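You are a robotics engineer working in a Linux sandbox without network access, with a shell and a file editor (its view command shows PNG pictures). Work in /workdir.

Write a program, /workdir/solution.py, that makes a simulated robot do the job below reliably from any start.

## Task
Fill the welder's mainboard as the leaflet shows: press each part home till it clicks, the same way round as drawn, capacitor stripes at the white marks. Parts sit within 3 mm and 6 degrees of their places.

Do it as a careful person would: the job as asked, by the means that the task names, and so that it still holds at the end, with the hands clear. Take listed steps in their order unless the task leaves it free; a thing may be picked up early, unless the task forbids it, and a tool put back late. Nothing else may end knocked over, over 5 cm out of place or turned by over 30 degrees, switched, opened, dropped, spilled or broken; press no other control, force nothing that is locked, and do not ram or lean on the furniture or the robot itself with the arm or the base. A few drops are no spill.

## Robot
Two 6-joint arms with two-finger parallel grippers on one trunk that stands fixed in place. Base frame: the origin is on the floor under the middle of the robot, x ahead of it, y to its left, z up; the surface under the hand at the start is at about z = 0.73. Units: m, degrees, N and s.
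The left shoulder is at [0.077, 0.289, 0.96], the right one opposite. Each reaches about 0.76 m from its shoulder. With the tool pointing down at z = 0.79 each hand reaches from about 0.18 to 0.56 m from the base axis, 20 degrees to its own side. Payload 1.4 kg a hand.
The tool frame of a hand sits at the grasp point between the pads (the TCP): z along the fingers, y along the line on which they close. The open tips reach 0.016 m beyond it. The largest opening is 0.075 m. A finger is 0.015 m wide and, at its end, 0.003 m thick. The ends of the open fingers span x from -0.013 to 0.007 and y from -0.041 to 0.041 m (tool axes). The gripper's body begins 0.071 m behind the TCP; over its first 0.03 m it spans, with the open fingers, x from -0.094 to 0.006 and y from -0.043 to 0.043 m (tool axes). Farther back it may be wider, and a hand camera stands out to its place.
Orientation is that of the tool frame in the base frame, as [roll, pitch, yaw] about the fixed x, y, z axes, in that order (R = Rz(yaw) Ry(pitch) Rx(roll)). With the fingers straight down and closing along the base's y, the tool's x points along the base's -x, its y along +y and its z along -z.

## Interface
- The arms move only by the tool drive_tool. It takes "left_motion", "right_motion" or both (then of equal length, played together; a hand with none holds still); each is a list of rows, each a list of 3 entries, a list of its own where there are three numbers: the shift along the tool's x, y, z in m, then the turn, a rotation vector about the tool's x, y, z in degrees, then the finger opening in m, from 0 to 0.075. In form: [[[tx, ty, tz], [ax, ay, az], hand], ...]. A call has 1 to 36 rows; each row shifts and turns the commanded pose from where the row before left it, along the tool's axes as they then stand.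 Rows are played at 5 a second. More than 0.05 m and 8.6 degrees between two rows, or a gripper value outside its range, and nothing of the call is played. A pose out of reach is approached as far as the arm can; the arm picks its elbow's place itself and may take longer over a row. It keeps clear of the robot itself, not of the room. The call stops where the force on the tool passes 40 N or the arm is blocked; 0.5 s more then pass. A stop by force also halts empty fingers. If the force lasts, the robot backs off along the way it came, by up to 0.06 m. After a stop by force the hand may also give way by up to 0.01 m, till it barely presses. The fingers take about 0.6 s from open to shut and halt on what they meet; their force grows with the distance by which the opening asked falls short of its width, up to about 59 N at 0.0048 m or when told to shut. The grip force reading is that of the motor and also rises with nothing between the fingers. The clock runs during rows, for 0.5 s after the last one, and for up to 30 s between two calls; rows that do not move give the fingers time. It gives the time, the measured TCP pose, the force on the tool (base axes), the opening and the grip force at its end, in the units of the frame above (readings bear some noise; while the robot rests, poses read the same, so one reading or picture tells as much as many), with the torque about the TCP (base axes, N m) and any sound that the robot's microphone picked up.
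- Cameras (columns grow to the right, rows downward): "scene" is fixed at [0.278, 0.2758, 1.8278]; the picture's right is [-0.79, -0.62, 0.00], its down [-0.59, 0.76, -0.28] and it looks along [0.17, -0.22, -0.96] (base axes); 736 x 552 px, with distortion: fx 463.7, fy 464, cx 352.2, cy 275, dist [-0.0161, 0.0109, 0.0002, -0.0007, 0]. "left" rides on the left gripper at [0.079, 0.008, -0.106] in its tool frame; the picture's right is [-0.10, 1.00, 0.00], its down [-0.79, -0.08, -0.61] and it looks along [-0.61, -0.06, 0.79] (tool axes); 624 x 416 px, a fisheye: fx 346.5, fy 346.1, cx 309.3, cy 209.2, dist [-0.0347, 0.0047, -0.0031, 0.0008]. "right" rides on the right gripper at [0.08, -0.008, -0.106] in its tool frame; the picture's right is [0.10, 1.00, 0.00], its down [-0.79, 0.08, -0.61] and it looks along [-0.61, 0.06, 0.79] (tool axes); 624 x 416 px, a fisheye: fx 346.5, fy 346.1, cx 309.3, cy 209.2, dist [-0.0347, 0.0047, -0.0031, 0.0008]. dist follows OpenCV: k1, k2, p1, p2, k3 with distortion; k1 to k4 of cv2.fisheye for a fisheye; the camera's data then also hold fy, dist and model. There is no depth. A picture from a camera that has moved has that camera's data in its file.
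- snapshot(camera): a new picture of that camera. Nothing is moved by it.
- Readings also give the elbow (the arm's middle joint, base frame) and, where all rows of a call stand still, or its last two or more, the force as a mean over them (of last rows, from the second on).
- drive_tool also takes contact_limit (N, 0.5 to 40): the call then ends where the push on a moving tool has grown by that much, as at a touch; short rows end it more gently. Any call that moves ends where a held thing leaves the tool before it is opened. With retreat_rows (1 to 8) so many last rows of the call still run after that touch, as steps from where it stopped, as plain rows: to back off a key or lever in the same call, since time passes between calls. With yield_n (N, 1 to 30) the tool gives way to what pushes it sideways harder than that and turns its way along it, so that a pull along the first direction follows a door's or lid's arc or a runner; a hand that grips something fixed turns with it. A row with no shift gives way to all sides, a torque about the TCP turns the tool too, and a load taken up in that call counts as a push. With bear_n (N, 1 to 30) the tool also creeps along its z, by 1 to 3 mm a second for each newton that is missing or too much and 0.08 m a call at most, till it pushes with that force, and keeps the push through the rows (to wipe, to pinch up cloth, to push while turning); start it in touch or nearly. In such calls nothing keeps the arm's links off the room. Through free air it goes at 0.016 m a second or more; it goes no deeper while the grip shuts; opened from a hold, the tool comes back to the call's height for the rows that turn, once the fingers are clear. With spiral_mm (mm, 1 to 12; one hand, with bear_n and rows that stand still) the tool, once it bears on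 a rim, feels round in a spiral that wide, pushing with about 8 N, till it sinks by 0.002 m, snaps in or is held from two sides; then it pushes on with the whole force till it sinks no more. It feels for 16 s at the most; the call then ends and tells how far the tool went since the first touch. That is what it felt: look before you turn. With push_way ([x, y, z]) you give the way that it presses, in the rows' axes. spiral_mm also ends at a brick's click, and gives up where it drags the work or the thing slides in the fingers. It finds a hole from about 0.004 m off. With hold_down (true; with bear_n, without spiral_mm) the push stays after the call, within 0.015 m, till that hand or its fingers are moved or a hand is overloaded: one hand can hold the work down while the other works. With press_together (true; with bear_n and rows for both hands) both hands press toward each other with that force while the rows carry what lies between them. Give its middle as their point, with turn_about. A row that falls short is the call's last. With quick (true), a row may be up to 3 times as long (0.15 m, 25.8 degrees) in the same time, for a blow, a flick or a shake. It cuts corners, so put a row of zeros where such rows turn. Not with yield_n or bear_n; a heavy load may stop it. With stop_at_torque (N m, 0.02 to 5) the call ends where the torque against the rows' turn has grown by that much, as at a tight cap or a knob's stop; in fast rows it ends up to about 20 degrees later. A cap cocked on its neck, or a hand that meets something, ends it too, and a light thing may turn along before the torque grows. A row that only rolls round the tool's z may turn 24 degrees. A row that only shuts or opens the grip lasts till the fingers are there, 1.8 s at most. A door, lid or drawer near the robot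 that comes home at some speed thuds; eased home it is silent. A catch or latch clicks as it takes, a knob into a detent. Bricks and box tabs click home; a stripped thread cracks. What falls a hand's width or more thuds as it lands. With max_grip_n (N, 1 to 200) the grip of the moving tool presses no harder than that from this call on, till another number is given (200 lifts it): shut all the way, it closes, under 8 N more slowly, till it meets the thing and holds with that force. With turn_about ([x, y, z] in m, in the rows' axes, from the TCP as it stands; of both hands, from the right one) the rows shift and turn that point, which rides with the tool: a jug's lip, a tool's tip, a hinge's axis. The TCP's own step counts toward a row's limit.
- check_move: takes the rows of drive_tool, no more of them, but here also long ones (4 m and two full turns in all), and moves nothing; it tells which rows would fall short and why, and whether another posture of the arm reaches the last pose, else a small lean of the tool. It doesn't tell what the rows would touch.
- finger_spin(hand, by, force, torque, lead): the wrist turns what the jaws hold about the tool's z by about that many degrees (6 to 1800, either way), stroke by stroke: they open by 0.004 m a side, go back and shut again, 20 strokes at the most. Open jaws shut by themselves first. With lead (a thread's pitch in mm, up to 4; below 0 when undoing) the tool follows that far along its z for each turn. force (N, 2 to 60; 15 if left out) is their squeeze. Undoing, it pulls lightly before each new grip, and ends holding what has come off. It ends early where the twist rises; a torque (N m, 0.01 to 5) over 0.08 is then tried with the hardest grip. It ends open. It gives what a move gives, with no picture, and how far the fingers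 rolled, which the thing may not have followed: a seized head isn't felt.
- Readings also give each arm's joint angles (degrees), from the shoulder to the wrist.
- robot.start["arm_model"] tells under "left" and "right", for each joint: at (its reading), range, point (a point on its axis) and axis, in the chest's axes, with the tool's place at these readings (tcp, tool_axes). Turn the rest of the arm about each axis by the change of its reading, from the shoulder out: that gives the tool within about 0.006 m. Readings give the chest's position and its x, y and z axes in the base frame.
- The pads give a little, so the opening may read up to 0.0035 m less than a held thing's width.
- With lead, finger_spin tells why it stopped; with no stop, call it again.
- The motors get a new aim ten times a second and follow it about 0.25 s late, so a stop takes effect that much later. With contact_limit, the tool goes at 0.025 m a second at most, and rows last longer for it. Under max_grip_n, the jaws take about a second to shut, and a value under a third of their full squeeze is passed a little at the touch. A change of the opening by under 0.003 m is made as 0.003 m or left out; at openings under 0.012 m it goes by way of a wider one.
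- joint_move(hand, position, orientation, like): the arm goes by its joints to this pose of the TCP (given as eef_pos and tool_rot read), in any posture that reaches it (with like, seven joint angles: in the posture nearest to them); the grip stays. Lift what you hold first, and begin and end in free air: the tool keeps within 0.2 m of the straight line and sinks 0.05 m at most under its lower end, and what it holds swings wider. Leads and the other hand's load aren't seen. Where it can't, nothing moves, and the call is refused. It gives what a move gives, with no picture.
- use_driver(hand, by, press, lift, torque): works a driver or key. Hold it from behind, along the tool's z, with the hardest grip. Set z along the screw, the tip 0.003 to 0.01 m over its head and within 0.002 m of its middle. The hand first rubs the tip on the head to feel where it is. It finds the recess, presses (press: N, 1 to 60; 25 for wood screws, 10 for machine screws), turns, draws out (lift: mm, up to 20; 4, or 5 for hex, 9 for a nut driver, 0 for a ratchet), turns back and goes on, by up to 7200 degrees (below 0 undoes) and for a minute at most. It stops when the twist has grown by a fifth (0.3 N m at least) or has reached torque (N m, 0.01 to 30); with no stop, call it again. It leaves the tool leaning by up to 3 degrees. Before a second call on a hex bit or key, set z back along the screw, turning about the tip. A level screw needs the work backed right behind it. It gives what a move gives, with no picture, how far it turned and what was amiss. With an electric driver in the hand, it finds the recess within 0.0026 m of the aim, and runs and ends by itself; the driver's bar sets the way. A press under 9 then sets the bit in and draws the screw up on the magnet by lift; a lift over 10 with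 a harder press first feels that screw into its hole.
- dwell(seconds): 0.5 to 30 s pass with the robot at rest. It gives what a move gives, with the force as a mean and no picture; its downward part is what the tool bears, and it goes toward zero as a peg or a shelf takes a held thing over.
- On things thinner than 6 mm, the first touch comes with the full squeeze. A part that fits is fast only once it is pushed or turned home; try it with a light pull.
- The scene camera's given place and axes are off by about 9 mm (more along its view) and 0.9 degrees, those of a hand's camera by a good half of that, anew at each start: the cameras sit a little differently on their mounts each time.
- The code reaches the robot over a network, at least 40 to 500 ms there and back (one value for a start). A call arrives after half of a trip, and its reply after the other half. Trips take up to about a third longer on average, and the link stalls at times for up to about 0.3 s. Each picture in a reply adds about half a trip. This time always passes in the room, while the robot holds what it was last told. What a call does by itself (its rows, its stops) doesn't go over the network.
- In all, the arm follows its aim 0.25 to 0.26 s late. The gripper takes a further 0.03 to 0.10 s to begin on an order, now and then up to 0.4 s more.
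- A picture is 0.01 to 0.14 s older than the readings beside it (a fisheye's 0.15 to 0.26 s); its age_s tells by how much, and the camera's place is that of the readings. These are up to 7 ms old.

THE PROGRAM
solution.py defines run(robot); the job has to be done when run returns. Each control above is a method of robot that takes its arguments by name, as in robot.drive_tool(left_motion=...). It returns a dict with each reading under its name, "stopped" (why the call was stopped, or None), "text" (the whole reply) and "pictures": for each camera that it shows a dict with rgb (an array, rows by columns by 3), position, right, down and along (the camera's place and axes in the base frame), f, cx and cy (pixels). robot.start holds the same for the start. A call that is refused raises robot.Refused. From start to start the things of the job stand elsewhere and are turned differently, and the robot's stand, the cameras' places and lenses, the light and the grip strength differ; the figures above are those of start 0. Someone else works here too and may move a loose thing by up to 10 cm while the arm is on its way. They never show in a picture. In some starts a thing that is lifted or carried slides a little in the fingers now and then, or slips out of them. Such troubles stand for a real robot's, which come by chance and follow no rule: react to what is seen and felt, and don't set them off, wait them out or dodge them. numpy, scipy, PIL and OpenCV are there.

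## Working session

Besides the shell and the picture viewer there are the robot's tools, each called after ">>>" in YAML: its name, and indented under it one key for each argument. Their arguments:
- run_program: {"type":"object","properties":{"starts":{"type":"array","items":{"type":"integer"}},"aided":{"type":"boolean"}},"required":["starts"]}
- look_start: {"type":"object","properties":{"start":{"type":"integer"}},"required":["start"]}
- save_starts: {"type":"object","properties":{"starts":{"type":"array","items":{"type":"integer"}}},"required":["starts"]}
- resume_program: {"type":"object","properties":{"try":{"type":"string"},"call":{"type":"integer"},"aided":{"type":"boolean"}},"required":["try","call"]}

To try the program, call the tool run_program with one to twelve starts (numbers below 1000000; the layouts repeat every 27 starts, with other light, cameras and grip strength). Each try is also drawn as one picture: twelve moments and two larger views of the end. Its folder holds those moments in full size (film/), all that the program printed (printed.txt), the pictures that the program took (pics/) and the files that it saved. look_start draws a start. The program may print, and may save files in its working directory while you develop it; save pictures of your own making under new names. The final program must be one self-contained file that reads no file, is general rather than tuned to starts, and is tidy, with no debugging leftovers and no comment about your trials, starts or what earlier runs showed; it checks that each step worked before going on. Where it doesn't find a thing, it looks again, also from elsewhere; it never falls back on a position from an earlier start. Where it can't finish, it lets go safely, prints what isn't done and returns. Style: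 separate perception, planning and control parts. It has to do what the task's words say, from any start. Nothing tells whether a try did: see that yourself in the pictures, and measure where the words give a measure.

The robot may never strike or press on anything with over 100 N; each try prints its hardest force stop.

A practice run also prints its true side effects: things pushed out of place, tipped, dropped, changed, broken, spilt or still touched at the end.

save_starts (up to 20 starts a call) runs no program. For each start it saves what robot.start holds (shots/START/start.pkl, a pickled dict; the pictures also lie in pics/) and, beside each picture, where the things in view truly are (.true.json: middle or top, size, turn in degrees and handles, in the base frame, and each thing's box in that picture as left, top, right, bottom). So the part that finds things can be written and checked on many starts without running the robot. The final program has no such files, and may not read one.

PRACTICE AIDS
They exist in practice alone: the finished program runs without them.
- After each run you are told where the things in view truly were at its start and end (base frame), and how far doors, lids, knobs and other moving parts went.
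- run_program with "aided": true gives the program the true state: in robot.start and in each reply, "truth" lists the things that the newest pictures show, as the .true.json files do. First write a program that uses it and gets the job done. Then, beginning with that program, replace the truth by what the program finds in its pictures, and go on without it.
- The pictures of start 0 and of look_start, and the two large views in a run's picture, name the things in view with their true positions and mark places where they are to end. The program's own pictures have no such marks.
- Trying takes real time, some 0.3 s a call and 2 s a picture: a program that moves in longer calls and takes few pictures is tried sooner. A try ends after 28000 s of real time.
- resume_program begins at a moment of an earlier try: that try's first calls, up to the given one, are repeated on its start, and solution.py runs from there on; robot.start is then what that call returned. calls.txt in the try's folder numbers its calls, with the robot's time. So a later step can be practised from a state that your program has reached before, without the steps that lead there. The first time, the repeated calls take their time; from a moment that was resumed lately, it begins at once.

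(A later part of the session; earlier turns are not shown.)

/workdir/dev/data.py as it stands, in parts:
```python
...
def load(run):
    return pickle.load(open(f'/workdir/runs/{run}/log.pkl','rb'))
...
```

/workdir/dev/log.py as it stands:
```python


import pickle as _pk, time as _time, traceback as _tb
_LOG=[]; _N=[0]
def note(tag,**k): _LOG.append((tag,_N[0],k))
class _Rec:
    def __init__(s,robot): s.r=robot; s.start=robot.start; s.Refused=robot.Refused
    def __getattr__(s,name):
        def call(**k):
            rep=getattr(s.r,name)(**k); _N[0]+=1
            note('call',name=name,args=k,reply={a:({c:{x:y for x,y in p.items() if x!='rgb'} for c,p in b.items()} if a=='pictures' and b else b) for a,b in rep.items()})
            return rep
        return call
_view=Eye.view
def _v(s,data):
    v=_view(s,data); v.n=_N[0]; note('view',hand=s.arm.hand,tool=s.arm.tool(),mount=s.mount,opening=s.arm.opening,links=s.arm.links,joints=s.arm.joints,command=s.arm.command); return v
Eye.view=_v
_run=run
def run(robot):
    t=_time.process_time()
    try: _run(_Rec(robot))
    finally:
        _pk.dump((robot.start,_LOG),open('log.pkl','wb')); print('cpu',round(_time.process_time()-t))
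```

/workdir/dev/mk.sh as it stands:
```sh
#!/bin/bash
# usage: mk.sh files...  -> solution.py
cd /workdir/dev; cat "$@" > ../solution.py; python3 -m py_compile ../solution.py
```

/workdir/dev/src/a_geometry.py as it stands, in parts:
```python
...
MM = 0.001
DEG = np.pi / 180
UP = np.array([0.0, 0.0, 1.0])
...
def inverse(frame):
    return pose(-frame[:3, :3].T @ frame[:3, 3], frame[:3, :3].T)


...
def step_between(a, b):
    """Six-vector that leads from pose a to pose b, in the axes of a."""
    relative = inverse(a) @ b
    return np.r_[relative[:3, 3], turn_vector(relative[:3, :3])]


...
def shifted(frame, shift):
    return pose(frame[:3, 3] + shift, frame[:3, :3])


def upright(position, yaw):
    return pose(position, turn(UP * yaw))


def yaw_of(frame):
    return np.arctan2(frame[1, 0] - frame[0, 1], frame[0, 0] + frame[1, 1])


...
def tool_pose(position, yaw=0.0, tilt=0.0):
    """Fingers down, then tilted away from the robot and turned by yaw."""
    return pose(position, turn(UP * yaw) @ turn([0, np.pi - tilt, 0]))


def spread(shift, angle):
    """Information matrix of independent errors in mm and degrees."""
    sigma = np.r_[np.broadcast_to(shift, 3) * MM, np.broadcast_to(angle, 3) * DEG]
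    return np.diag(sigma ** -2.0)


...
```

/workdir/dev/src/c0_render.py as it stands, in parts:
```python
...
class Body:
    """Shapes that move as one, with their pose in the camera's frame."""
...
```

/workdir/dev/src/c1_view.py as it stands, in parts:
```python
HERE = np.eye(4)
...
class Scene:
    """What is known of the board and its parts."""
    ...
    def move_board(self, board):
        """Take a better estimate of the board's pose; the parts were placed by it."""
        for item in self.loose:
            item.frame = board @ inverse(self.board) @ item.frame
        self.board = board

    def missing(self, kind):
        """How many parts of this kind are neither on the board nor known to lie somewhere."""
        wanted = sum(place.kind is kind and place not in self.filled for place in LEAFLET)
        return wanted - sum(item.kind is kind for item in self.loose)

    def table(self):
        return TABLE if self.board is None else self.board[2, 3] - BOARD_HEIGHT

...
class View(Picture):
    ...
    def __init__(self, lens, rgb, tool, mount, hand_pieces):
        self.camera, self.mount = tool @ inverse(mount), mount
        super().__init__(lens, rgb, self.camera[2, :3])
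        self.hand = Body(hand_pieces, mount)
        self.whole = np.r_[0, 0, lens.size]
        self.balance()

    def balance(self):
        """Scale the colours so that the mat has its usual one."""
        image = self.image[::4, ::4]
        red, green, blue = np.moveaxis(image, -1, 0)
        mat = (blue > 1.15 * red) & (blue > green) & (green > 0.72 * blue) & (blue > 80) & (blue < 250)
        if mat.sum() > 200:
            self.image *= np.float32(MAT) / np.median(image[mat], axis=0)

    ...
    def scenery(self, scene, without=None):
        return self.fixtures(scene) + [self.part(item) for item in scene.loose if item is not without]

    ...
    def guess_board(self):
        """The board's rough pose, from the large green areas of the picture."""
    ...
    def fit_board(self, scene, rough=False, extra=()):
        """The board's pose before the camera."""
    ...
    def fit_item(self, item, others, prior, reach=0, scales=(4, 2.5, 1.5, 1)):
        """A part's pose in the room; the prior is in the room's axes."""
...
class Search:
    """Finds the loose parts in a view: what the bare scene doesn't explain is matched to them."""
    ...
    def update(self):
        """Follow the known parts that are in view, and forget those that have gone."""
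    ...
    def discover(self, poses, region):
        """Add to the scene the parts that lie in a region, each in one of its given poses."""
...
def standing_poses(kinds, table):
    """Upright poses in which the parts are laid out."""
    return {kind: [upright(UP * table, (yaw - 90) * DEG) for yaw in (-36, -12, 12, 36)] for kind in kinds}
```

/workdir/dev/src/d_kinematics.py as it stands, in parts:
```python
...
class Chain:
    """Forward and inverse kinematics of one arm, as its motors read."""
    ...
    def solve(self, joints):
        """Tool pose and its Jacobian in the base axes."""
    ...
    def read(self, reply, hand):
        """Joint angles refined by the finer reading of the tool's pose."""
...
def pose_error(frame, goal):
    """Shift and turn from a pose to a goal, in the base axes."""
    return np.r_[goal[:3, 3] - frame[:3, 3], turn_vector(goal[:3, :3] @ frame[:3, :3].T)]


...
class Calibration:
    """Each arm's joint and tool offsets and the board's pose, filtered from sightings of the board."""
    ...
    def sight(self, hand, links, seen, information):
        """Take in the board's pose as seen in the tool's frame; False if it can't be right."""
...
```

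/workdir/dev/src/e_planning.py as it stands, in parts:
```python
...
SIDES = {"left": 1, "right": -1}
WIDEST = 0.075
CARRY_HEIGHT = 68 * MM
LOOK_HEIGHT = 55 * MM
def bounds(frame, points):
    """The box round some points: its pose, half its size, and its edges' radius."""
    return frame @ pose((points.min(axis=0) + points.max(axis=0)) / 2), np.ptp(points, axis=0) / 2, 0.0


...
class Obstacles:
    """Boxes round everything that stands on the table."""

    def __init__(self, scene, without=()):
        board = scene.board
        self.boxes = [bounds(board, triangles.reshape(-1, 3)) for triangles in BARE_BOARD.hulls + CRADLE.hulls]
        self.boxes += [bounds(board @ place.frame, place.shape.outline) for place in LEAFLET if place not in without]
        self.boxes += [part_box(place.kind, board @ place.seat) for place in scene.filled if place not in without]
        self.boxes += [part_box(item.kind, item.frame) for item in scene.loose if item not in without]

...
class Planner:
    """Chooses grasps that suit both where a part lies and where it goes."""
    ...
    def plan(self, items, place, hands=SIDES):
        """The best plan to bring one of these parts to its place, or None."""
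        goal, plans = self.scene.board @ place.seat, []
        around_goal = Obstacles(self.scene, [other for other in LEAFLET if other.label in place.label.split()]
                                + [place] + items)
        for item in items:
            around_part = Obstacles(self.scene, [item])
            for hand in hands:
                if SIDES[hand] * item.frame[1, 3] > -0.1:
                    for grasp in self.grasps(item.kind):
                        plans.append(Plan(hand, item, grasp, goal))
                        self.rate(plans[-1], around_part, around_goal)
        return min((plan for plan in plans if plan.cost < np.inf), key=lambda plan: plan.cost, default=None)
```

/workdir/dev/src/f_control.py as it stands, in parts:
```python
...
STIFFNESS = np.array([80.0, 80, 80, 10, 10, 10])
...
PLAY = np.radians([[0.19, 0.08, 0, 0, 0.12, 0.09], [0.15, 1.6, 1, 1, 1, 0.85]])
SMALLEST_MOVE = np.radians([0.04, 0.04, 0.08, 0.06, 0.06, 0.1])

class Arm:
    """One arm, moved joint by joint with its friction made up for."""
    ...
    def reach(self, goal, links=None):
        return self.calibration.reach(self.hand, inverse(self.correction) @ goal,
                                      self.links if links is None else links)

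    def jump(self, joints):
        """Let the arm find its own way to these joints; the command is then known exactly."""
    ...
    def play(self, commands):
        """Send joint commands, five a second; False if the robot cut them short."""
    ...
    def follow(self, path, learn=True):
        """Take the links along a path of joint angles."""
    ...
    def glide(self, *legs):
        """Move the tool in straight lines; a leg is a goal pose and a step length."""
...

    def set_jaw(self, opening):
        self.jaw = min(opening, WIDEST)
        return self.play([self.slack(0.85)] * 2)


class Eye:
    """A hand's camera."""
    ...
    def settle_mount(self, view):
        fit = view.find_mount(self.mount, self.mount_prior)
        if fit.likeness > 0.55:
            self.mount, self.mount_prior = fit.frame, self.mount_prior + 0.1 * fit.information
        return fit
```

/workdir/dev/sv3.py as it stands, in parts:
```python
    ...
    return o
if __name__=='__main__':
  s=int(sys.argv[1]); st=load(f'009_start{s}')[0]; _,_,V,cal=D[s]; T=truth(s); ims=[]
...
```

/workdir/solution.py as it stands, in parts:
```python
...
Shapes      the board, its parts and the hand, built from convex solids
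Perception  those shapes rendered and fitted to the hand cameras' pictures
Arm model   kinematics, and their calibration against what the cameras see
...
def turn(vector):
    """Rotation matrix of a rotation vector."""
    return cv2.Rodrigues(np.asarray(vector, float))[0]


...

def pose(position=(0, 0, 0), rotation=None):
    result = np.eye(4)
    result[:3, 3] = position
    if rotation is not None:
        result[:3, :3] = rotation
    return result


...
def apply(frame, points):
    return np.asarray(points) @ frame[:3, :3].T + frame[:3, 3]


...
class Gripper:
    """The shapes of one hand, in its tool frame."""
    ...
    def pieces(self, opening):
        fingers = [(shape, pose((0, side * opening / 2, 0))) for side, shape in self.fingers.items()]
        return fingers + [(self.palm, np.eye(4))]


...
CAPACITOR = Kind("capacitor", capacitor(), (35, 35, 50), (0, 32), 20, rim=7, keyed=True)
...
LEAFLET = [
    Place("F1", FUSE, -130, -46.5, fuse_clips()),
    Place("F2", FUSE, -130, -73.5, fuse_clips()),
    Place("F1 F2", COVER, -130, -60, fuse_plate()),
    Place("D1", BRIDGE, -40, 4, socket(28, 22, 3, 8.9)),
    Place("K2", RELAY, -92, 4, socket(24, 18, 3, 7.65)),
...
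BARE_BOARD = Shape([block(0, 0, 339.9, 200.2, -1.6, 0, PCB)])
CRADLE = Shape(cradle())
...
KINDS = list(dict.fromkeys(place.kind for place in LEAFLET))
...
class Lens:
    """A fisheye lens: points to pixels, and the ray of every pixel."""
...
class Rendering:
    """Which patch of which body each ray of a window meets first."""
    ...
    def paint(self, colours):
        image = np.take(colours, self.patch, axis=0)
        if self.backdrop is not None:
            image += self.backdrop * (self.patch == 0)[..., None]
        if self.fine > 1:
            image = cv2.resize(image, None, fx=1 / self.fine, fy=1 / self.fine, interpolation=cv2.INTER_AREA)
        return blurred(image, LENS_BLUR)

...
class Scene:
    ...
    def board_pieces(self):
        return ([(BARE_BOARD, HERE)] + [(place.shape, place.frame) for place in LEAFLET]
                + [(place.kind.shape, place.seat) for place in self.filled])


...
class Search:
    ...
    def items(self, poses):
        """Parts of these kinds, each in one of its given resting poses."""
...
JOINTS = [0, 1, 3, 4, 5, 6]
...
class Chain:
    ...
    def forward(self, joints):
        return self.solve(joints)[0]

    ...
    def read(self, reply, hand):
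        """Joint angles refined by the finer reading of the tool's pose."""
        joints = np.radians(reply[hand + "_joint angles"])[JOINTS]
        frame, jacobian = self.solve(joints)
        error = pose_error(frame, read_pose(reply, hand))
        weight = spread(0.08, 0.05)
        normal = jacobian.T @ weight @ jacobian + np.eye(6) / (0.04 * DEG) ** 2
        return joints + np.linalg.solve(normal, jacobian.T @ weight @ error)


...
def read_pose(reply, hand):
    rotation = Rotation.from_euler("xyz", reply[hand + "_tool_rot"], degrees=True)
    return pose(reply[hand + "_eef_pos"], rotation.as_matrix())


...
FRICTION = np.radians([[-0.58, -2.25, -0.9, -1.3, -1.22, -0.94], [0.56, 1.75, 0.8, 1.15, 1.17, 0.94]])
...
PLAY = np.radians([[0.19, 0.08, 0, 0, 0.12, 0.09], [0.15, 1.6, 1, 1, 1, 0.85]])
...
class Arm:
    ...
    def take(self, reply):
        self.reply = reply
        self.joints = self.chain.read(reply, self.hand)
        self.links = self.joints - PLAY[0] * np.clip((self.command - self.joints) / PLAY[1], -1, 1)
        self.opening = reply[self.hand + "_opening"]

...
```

```bash
cd /workdir/dev; export OMP_NUM_THREADS=1; python3 - <<'E'
s=open('src/e_planning.py').read()
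s=s.replace('''    def __init__(self, scene, without=()):
        board = scene.board
        self.boxes = [bounds(board, triangles.reshape(-1, 3)) for triangles in BARE_BOARD.hulls + CRADLE.hulls]
''','''    def __init__(self, scene, without=()):
        board = scene.board
        hulls = CRADLE.hulls + ([] if BARE_BOARD in without else BARE_BOARD.hulls)
        self.boxes = [bounds(board, triangles.reshape(-1, 3)) for triangles in hulls]
''')
s=s.replace('''        around_goal = Obstacles(self.scene, [other for other in LEAFLET if other.label in place.label.split()]
                                + [place] + items)
''','''        shared = [other for other in LEAFLET if set(other.label.split()) & set(place.label.split())]
        around_goal = Obstacles(self.scene, [BARE_BOARD] + shared + items)
''')
open('src/e_planning.py','w').write(s)
s=open('src/f_control.py').read()
s=s.replace('''SMALLEST_MOVE = np''','''# How far a joint strays from where a short move should leave it.
SCATTER = np.radians([0.1, 0.08, 0.2, 0.08, 0.07, 0.1])
SHOULDER = 1
SMALLEST_MOVE = np''')
s=s.replace('''    def set_jaw(self, opening):''','''    def landing(self, links, grip, goal):
        """How a held part would miss its goal if the shoulder lowered it, and how the joints change that."""
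        jacobian = self.jacobian(links, grip[:3, 3])
        onto_level = np.eye(6)
        onto_level[:2, 2] = -jacobian[:2, SHOULDER] / jacobian[2, SHOULDER]
        return onto_level @ pose_error(self.tool(links) @ grip, goal), onto_level @ jacobian

    def nudge(self, grip, goal, height, leeway):
        """Bring a held part closer to this height over its goal with the fewest joints; False if it is there."""
        error, jacobian = self.landing(self.links, grip, goal)
        error[2] += height
        error, jacobian = error / leeway, jacobian / leeway[:, None]
        if np.abs(error).max() < 1:
            return False
        options = []
        for count in range(1, 7):
            for chosen in map(list, itertools.combinations(range(6), count)):
                move = np.zeros(6)
                move[chosen] = np.linalg.lstsq(jacobian[:, chosen], error, rcond=None)[0]
                risk = ((jacobian[:, chosen] * SCATTER[chosen]) ** 2).sum()
                options.append((((jacobian @ move - error) ** 2).sum() + risk, move))
        move = min(options, key=lambda option: option[0])[1]
        self.follow([self.links + move * share for share in (0.5, 1)])
        return True

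    def lower(self, point, depth):
        """Lower a point that rides with the tool, by the shoulder alone."""
        move = np.eye(6)[SHOULDER] * -depth / self.jacobian(self.links, point)[2, SHOULDER]
        self.follow([self.links + move * share for share in np.linspace(0, 1, 6)[1:]], learn=False)

    def push(self, point, force, shift=(0, 0, 0), rows=4):
        """Press with a point that rides with the tool, as if from this far off."""
        jacobian = self.jacobian(self.links, point)
        move = np.linalg.solve(jacobian, np.r_[shift, 0, 0, 0])
        torque = jacobian[:3].T @ force
        way = np.linalg.solve(jacobian, np.r_[force / np.linalg.norm(force) * MM, 0, 0, 0]) / (0.05 * DEG)
        middle, band = self.friction.mean(axis=0), np.ptp(self.friction, axis=0) / 2
        command = self.links + move + middle + band * np.clip(way, -1, 1) + torque / STIFFNESS
        return self.ramp(command, rows)

    def ramp(self, command, rows):
        return self.play(list(np.linspace(self.command, command, rows + 1)[1:]) + [command])

    def relax(self):
        """Take all push off the tool without moving it."""
        return self.ramp(self.links + self.friction.mean(axis=0), 3)

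    def set_jaw(self, opening):''')
open('src/f_control.py','w').write(s)
E
cat > src/g_job.py <<'E'


# --------------------------------------------------------------------- Job

TRAVEL, APPROACH, CREEP = 35 * MM, 12 * MM, 4 * MM
# Tool poses on the left side, as x, y, z, yaw and tilt.
PARKED = (0.32, 0.46, 0.96, 0, 0)
BOARD_VIEWS = ((0.36, 0.2, 0.96, -22, 14), (0.5, 0.1, 0.92, 0, 15))
TABLE_VIEWS = ((0.5, 0.3, 0.94, 0, 8), (0.49, 0.47, 0.94, 0, 8), (0.33, 0.46, 0.95, 0, 0), (0.34, 0.27, 0.95, 0, 0))
LEEWAY = np.array([0.25 * MM, 0.25 * MM, 1.2 * MM, 1.0 * DEG, 1.0 * DEG, 0.4 * DEG])


def station(hand, view):
    x, y, z, yaw, tilt = view
    return tool_pose((x, SIDES[hand] * y, z), SIDES[hand] * yaw * DEG, tilt * DEG)


def mmdeg(error):
    return (error * np.repeat([1 / MM, 1 / DEG], 3)).round(2)


class Job:
    def __init__(self, robot):
        self.calibration = Calibration({hand: Chain(robot.start, hand) for hand in SIDES})
        self.arms = {hand: Arm(robot, hand, self.calibration) for hand in SIDES}
        self.eyes = {hand: Eye(robot, arm) for hand, arm in self.arms.items()}
        self.scene = Scene()
        self.planner = Planner(self.calibration, self.scene)

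    def begin(self, hands=SIDES):
        for hand, arm in self.arms.items():
            arm.jump(arm.reach(station(hand, PARKED))[0])
        for hand in hands:
            self.survey(hand)
            self.park(hand)

    def park(self, hand):
        arm = self.arms[hand]
        arm.correction = np.eye(4)
        tool = arm.tool()
        arm.glide((shifted(tool, UP * max(0.9 - tool[2, 3], 0)), TRAVEL), (station(hand, PARKED), TRAVEL))

    def survey(self, hand):
        arm, eye, scene = self.arms[hand], self.eyes[hand], self.scene
        arm.jaw = 0
        for spot in BOARD_VIEWS + TABLE_VIEWS:
            arm.glide((station(hand, spot), TRAVEL))
            view = eye.look()
            if spot == BOARD_VIEWS[0]:
                eye.settle_mount(view)
                view.hold(arm.tool(), eye.mount)
                if scene.board is None:
                    scene.board = view.guess_board()
            fit = self.sight_board(hand, view, rough=True)
            if spot in TABLE_VIEWS:
                search = Search(view, scene)
                search.update()
                search.discover(standing_poses(KINDS, scene.table()), search.on_mat)
        print(hand, "missing", {kind.name: scene.missing(kind) for kind in KINDS if scene.missing(kind)})

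    def sight_board(self, hand, view, rough=False, extra=()):
        """Fit the board in a view, and learn the arm's errors from it."""
        arm, scene = self.arms[hand], self.scene
        fit = view.fit_board(scene, rough, extra)
        if fit.likeness > 0.6 and self.calibration.sight(hand, arm.links, inverse(view.mount) @ fit.frame, fit.information):
            scene.move_board(self.calibration.board)
            view.hold(arm.tool(), view.mount)
        return fit

    def pick(self, plan):
        arm, eye, scene, item, grasp = self.arms[plan.hand], self.eyes[plan.hand], self.scene, plan.item, plan.grasp
        arm.correction = np.eye(4)
        high = scene.board[2, 3] + CARRY_HEIGHT
        tool, pick = arm.tool(), item.frame @ grasp.tool
        arm.jaw = WIDEST
        above = shifted(pick, UP * (high + 16 * MM - pick[2, 3]))
        look = shifted(pick, UP * (max(scene.table() + item.kind.size[2] + 35 * MM, pick[2, 3] + LOOK_HEIGHT) - pick[2, 3]))
        arm.glide((shifted(tool, UP * max(above[2, 3] - tool[2, 3], 0)), APPROACH), (above, TRAVEL), (look, APPROACH))
        view = eye.look()
        before = item.frame
        search = Search(view, scene)
        if item not in search.update():
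            print("  not there")
            search.discover(standing_poses(KINDS, scene.table()), search.on_mat)
            return None
        print("  look", mmdeg(pose_error(before, item.frame)), round(item.likeness, 2), "z", round((item.frame[2, 3] - scene.table()) / MM, 1))
        item.frame = upright(item.frame[:3, 3], yaw_of(item.frame))
        pick = item.frame @ grasp.tool
        arm.jaw = min(grasp.width + 2 * plan.pick_gap, WIDEST)
        arm.glide((shifted(pick, UP * (arm.tool()[2, 3] - pick[2, 3] - 10 * MM)), APPROACH), (pick, 8 * MM))
        view = eye.look()
        fit = view.fit_item(item, view.scenery(scene, item), spread(2, (1, 1, 2)), scales=(4, 2.5, 1.5, 1))
        print("  down", mmdeg(pose_error(arm.tool(), pick)), mmdeg(pose_error(item.frame, fit.frame)), round(fit.likeness, 2))
        note("down", kind=KINDS.index(item.kind), frame=fit.frame)
        grip = inverse(arm.tool()) @ fit.frame
        arm.set_jaw(0)
        print("  shut", round(arm.opening / MM, 1), arm.reply[plan.hand + "_finger_force"])
        scene.loose.remove(item)
        return grip

    def observe(self, hand, kind, grip, loose=False):
        """Find the held part and the board in a new picture; the arm's pose is corrected to match."""
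        arm, eye, scene = self.arms[hand], self.eyes[hand], self.scene
        view = eye.look()
        held = Body([(kind.shape, HERE)], view.mount @ grip)
        board = view.fit_board(scene, extra=[held])
        arm.correction = np.eye(4)
        if board.likeness > 0.6:
            if loose and self.calibration.sight(hand, arm.links, inverse(view.mount) @ board.frame, board.information):
                scene.move_board(self.calibration.board)
            arm.correction = scene.board @ inverse(board.frame) @ view.mount @ inverse(arm.tool())
        view.hold(arm.tool(), view.mount)
        bodies = [held] + view.scenery(scene)
        fit = view.fit(bodies, 0, spread(2, 2), (4, 2.5, 1.5, 1, 1))
        new = inverse(view.mount) @ fit.frame
        note("observe", kind=KINDS.index(kind), part=fit.frame, board=board.frame, filled=[LEAFLET.index(p) for p in scene.filled])
        print("  obs", round(board.likeness, 2), round(fit.likeness, 2), "dgrip", mmdeg(step_between(grip, new)))
        return new

    def insert(self, plan, place, grip):
        hand, kind = plan.hand, place.kind
        arm, scene = self.arms[hand], self.scene
        high = scene.board[2, 3] + CARRY_HEIGHT
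        part = arm.tool() @ grip
        seat = scene.board @ place.seat
        rim_height = kind.rim - kind.home
        arm.glide((shifted(arm.tool(), UP * (high - part[2, 3])), APPROACH),
                  (shifted(seat, UP * (high - seat[2, 3])) @ inverse(grip), TRAVEL),
                  (shifted(seat, UP * (rim_height + 16 * MM)) @ inverse(grip), APPROACH))
        grip = self.observe(hand, kind, grip, True)
        seat = scene.board @ place.seat
        rim = shifted(seat, UP * rim_height)
        print("  hover", mmdeg(pose_error(seat, arm.tool() @ grip)))
        for attempt in range(5):
            arm.glide((shifted(rim, UP * 3 * MM + [1 * MM, 0, 0]) @ inverse(grip), CREEP))
            grip = self.observe(hand, kind, grip)
            trace = []
            for _ in range(6):
                trace.append(mmdeg(-arm.landing(arm.links, grip, rim)[0]).round(1))
                if not arm.nudge(grip, rim, 2.5 * MM, LEEWAY):
                    break
            print("  aim", *[entry[:3] for entry in trace], mmdeg(-arm.landing(arm.links, grip, rim)[0]))
            arm.lower(grip[:3, 3], (arm.tool() @ grip)[2, 3] - rim[2, 3] + 3 * MM)
            print("  lowered", mmdeg(pose_error(rim, arm.tool() @ grip)), arm.reply[hand + "_force"])
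            arm.push(grip[:3, 3], -4 * UP)
            print("  4N", mmdeg(pose_error(rim, arm.tool() @ grip)), arm.reply[hand + "_force"], "click" in arm.heard)
            grip = self.observe(hand, kind, grip)
            error = pose_error(rim, arm.tool() @ grip)
            print("  contact", mmdeg(error))
            if error[2] < -1.5 * MM or attempt >= 2:
                for force in (10, 17, 24, 31):
                    arm.push(grip[:3, 3], -force * UP)
                    print("  press", force, mmdeg(pose_error(seat, arm.tool() @ grip)), arm.reply[hand + "_force"], "click" in arm.heard, arm.reply["stopped"])
                    if "click" in arm.heard:
                        print(arm.reply["text"][-300:])
                        break
                clicked = "click" in arm.heard
                grip = self.observe(hand, kind, grip)
                print("  pressed", mmdeg(pose_error(seat, arm.tool() @ grip)))
                if clicked or attempt == 4:
                    break
            arm.relax()
        arm.relax()
        print("  relaxed", mmdeg(pose_error(seat, arm.tool() @ grip)))
        arm.set_jaw(plan.grasp.width + 2 * plan.drop_gap)
        grip = self.observe(hand, kind, grip)
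        print("  open", mmdeg(pose_error(seat, arm.tool() @ grip)))
        arm.glide((shifted(arm.tool(), UP * 50 * MM), 8 * MM))
        scene.filled.append(place)
        self.eyes[hand].look()
        note("seated", place=LEAFLET.index(place))

    def fill(self, places):
        last = None
        for place in places:
            for _ in range(3):
                plan = self.planner.plan([item for item in self.scene.loose if item.kind is place.kind], place)
                if plan is None:
                    print(place.label, "no plan")
                    break
                print(place.label, plan.hand, "tilt", round(plan.grasp.tilt / DEG))
                if last not in (None, plan.hand):
                    self.park(last)
                last = plan.hand
                grip = self.pick(plan)
                if grip is not None:
                    self.insert(plan, place, grip)
                    break
        self.park(last)
E
python3 - <<'E'
s=open('src/c1_view.py').read()
s=s.replace('''        self.camera, self.mount = tool @ inverse(mount), mount
        super().__init__(lens, rgb, self.camera[2, :3])
        self.hand = Body(hand_pieces, mount)
        self.whole = np.r_[0, 0, lens.size]
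        self.balance()
''','''        super().__init__(lens, rgb, UP)
        self.hand = Body(hand_pieces, mount)
        self.whole = np.r_[0, 0, lens.size]
        self.hold(tool, mount)
        self.balance()

    def hold(self, tool, mount):
        """Set the tool's pose in the room, and before the camera."""
        self.camera, self.mount = tool @ inverse(mount), mount
        self.up, self.hand.frame = self.camera[2, :3], mount
''')
open('src/c1_view.py','w').write(s)
E
cat > exp4.py <<'E'


def run(robot):
    np.set_printoptions(suppress=True,linewidth=200)
    job=Job(robot); v=int(round(abs(robot.start['left_eef_pos'][0])*1e4))
    key=tuple(round(x,3) for x in robot.start['left_eef_pos']); L={p.label:p for p in LEAFLET}
    S=KEYS.get(key,0); hands,labels=VARIANTS[S]
    job.begin(hands); job.fill([L[l] for l in labels])
VARIANTS={0:(['left'],['F1','F2','F1 F2']),1:(['left'],['D1','K2','C3']),3:(['right'],['X1','C6','Q2']),4:(['right'],['G1','L1','T1'])}
E
python3 - <<'E' > keys.py
import pickle
print('KEYS='+repr({tuple(round(x,3) for x in pickle.load(open(f'/workdir/shots/{s}/start.pkl','rb'))['left_eef_pos']):s for s in range(20)}))
E
cat keys.py | head -c 300; ./mk.sh src/*.py exp4.py keys.py log.py
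```

```text
KEYS={(0.321, 0.096, 0.965): 0, (0.271, 0.448, 0.984): 1, (0.31, 0.117, 0.967): 2, (0.269, 0.455, 0.962): 3, (0.268, 0.46, 0.961): 4, (0.318, 0.098, 0.966): 5, (0.305, 0.135, 1.001): 6, (0.263, 0.459, 0.992): 7, (0.269, 0.458, 0.96): 8, (0.271, 0.448, 0.962): 9, (0.265, 0.452, 0.961): 10, (0.302, 0.
```

```bash
cd /workdir/dev; export OMP_NUM_THREADS=1; cat > fake.py <<'E'
# toy simulator for smoke tests: python3 fake.py START
import sys,pickle,os; sys.path.insert(0,'/workdir'); import solution as S, numpy as np, cv2
from solution import *
from scipy.spatial.transform import Rotation
class Fake:
    Refused=ValueError
    def __init__(s,n):
        st=pickle.load(open(f'/workdir/shots/{n}/start.pkl','rb')); lay=pickle.load(open(f'/workdir/dev/lay{n}.pkl','rb')); s.rng=np.random.default_rng(n)
        s.board=lay[-1]; s.parts=[[KINDS[k],upright((*f[:2,3],.73),yaw_of(f))] for k,f in lay[:-1]]
        s.ch={h:Chain(st,h) for h in SIDES}; s.q={h:s.ch[h].read(st,h) for h in SIDES}; s.c=dict(s.q); s.aim={h:s.ch[h].forward(s.q[h]) for h in SIDES}
        s.op={h:.075 for h in SIDES}; s.held={h:None for h in SIDES}; s.st=st; s.lens={h:Lens(st['pictures'][h]) for h in SIDES}; s.g={h:Gripper(h) for h in SIDES}; s.mount={}; s.text=''; s.home=set(); s.hook=None
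        for h in SIDES:
            d=st['pictures'][h]; s.mount[h]=inverse(pose(d['position'],np.array([d['right'],d['down'],d['along']]).T))@read_pose(st,h)
        s.start=dict(st); s.start['pictures']={h:s.pic(h) for h in SIDES}
    def pic(s,h):
        C=s.ch[h].forward(s.q[h])@inverse(s.mount[h]); I=inverse(C); sc=Scene()
        B=[Body(sc.board_pieces()+[(CRADLE,HERE)],I@s.board),Body(s.g[h].pieces(s.op[h]),s.mount[h])]+[Body([(k.shape,HERE)],I@f) for k,f in s.parts]
        r=Rendering(s.lens[h],B,np.array([0,0,624,416]),C[2,:3],2); im=r.paint(r.colours)+s.rng.normal(0,2,(416,624,3))
        return dict(s.st['pictures'][h],rgb=np.clip(im,0,255).astype(np.uint8))
    def rep(s,pics=None):
        o=dict(stopped=None,text=s.text,pictures=pics or {}); s.text=''
        for h in SIDES:
            T=s.ch[h].forward(s.q[h]); o.update({h+'_eef_pos':T[:3,3].round(4),h+'_tool_rot':Rotation.from_matrix(T[:3,:3]).as_euler('xyz',degrees=True).round(1),h+'_joint angles':np.insert(np.degrees(s.q[h]),2,0).round(1),h+'_opening':s.op[h],h+'_force':[0,0,0],h+'_finger_force':0})
        return o
    def step(s,h,w):
        s.c[h]=s.ch[h].reach(s.aim[h],s.c[h])[0]; e=s.c[h]-s.q[h]; q=s.c[h]-np.clip(e,*(FRICTION-np.array([[-1],[1]])*PLAY[0])); H=s.held[h]
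        if H:
            p=s.parts[H[0]]; old=s.ch[h].forward(s.q[h])@H[1]; P=s.ch[h].forward(q)@H[1]; floor=.73; inside=False
            for pl in LEAFLET:
                d=step_between(s.board@pl.seat,old)
                if pl.kind is p[0] and np.abs(d[:2]).max()<.015:
                    inside=np.abs(d[:2]).max()<.0012 or d[2]<p[0].rim-p[0].home-.001; floor=s.board[2,3]+(p[0].home if inside else p[0].rim); seat=s.board@pl.seat
            if P[2,3]<floor:
                if inside and P[2,3]<floor-.03 and H[0] not in s.home: s.text+='click'; s.home.add(H[0])
                P=shifted(old,UP*(floor-old[2,3]))
                if inside: P[:2,3]=seat[:2,3]
                q=s.ch[h].reach(P@inverse(H[1]),s.q[h])[0]
            p[1]=P
        s.q[h]=q; T=s.ch[h].forward(q)
        if H and w>s.op[h]: s.held[h]=H=None
        if not H:
            s.op[h]=w
            for i,(k,f) in enumerate(s.parts):
                G=inverse(T)@f; width=k.size[0] if k is CAPACITOR else k.size[np.argmax(np.abs(G[1,:3]))]
                if np.linalg.norm(apply(G,k.middle))<.022 and w<width:
                    G[1,3]-=apply(G,k.middle)[1]; s.held[h]=(i,G); s.op[h]=width-.001; s.parts[i][1]=T@G
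        if s.hook: s.hook(s,h)
    def drive_tool(s,**k):
        for h in SIDES:
            for a,b,w in k.get(h+'_motion',[]):
                assert np.linalg.norm(a)<=.05 and np.linalg.norm(b)<=8.6 and 0<=w<=.075
                s.aim[h]=s.aim[h]@pose(a,turn(np.radians(b))); s.step(h,w)
        return s.rep()
    def joint_move(s,hand,position,orientation,like):
        s.aim[hand]=pose(position,Rotation.from_euler('xyz',orientation,degrees=True).as_matrix()); s.c[hand]=np.radians(like)[JOINTS]; s.step(hand,s.op[hand]); return s.rep()
    def dwell(s,seconds): return s.rep()
    def check_move(s,**k): return s.rep()
    def snapshot(s,camera): return s.rep({camera:s.pic(camera)})
if __name__=='__main__':
    os.chdir('/tmp'); S.run(Fake(int(sys.argv[1])))
E
time python3 fake.py 1 2>&1 | tail -60
```

```text
  relaxed [ 0.02  0.8  -0.95 -0.67  1.2   0.06]
  obs 0.99 1.0 dgrip [-0.    0.01 -0.    0.01  0.    0.03]
  open [-0.    0.01 -0.07 -0.69  1.09  0.01]
K2 left tilt 20
  look [ 0.08 -3.41 -0.61 -0.23 -0.3  -1.62] 0.99 z -0.5
  down [ 0.04  0.07  0.02 -0.01 -0.    0.01] [ 0.04  2.84  0.13  0.07 -0.22  0.44] 0.98
  shut 29.0 0
  obs 0.99 1.0 dgrip [ 2.77 -0.14  0.07 -0.01 -0.01  0.17]
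  hover [-0.41 -4.21 21.3  -0.02  0.06 -0.11]
  obs 0.99 1.0 dgrip [ 0.04  0.01  0.    0.   -0.04 -0.19]
  aim [1.2 3.6 3.1] [-0.2 -0.   2.8] [0.2 1.  2.5] [0.1 0.5 2.4] [-0.3 -0.2  2.4] [-0.3 -0.1  2.3] [-0.33 -0.1   2.28 -1.46  0.69 -0.02]
  lowered [-0.38 -0.3  -0.13 -1.38  0.94 -0.08] [0, 0, 0]
  4N [-0.34 -0.18 -0.13 -1.38  0.94 -0.09] [0, 0, 0] False
  obs 0.99 1.0 dgrip [ 0.03  0.05 -0.03 -0.01 -0.04 -0.07]
  contact [-0.71 -1.52 -0.21 -1.41  0.92 -0.26]
  obs 0.99 1.0 dgrip [-0.01 -0.02  0.02  0.01  0.01  0.01]
  aim [-0.9 -0.7  4.2] [-0.3 -0.2  2.4] [-0.6 -1.2  2.1] [-0.1 -0.   1.9] [-0.14 -0.03  1.88  0.79 -0.27  0.1 ]
  lowered [ 0.75 -0.34  1.21  0.81 -0.35  0.11] [0, 0, 0]
  4N [ 0.87 -0.04  1.23  0.89 -0.39  0.15] [0, 0, 0] False
  obs 0.99 1.0 dgrip [-0.   -0.02  0.01 -0.02  0.01  0.  ]
  contact [ 0.87  1.44 -0.18  0.88 -0.18  0.21]
  obs 0.99 1.0 dgrip [-0.01  0.03 -0.03 -0.01  0.01  0.02]
  aim [0.5 1.8 4.4] [-0.1  0.   2.6] [-0.09  0.03  2.61 -0.57  0.27  0.17]
  lowered [-0.77  1.7  -3.13 -0.34  0.89  0.35] [0, 0, 0]
  4N [ 1.23  1.48 -3.95 -0.42  0.91  0.47] [0, 0, 0] False
  obs 0.99 1.0 dgrip [ 0.02 -0.02  0.02  0.02 -0.03 -0.04]
  contact [-0.01 -0.03 -5.19 -0.32  1.02  0.28]
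  press 10 [-0.39 -0.93 -0.19 -0.29  1.01  0.16] [0, 0, 0] True None
click
  obs 0.99 1.0 dgrip [ 0.01  0.02 -0.02  0.01 -0.02 -0.  ]
  pressed [ 0.01 -0.04 -0.21 -0.33  1.01  0.27]
  relaxed [ 0.17  1.23 -1.05 -0.32  1.11  0.41]
  obs 0.99 1.0 dgrip [-0.   -0.01  0.02  0.    0.01  0.01]
  open [ 0.   -0.04 -0.19 -0.32  1.01  0.28]
C3 left tilt 30
  look [-0.08 -0.59  0.15  0.02  0.04  0.06] 0.99 z 0.1
  down [ 0.09  0.18 -0.05  0.03 -0.03 -0.01] [ 0.2   3.47 -0.01  0.11 -0.25  0.18] 1.0
  shut 34.0 0
  obs 0.99 1.0 dgrip [ 3.02 -1.78  0.02 -0.03 -0.01  0.02]
  hover [-1.78 -3.64 23.28  0.1  -0.07  0.12]
  obs 0.99 1.0 dgrip [ 0.01  0.01 -0.    0.01  0.   -0.04]
  aim [1.6 3.4 3. ] [-0.1  0.1  2.9] [0.6 1.5 2.7] [0.1 0.4 2.5] [-0.2  0.   2.5] [-0.2 -0.   2.4] [-0.09  0.07  2.41 -1.51  0.8  -0.15]
  lowered [ 0.02  0.01  0.38 -1.44  0.98 -0.2 ] [0, 0, 0]
  4N [-0.06 -0.17  0.38 -1.45  0.98 -0.27] [0, 0, 0] False
  obs 0.99 1.0 dgrip [-0.02 -0.03  0.01 -0.01  0.    0.  ]
  contact [-0.68 -1.37  0.29 -1.29  0.93 -0.3 ]
  obs 0.99 1.0 dgrip [ 0.    0.02 -0.    0.02  0.01 -0.  ]
  aim [-0.6 -1.2  4.9] [-0.1 -0.1  2.5] [-0.09 -0.12  2.51  0.42 -0.18 -0.07]
  lowered [-1.73 -1.08 -3.03  0.71  0.3  -0.25] [0, 0, 0]
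  4N [-0.49 -1.9  -5.14  0.77  0.27 -0.29] [0, 0, 0] False
  obs 0.99 1.0 dgrip [ 0.08  0.07 -0.03 -0.   -0.04  0.01]
  contact [-0.03 -0.13 -6.76  0.66  0.48 -0.07]
  press 10 [ 0.2   0.34  0.24  0.64  0.49 -0.02] [0, 0, 0] True None
click
  obs 0.99 1.0 dgrip [ 0.01  0.01 -0.01 -0.01  0.   -0.02]
  pressed [-0.01 -0.15  0.23  0.66  0.5  -0.1 ]
  relaxed [-0.61 -0.62 -0.75  0.73  0.57 -0.16]
  obs 0.99 1.0 dgrip [ 0.02  0.03  0.    0.02 -0.02  0.01]
  open [ 0.02 -0.17  0.23  0.64  0.48 -0.09]
cpu 29
real	0m29.964s
user	0m29.629s
sys	0m0.297s
```

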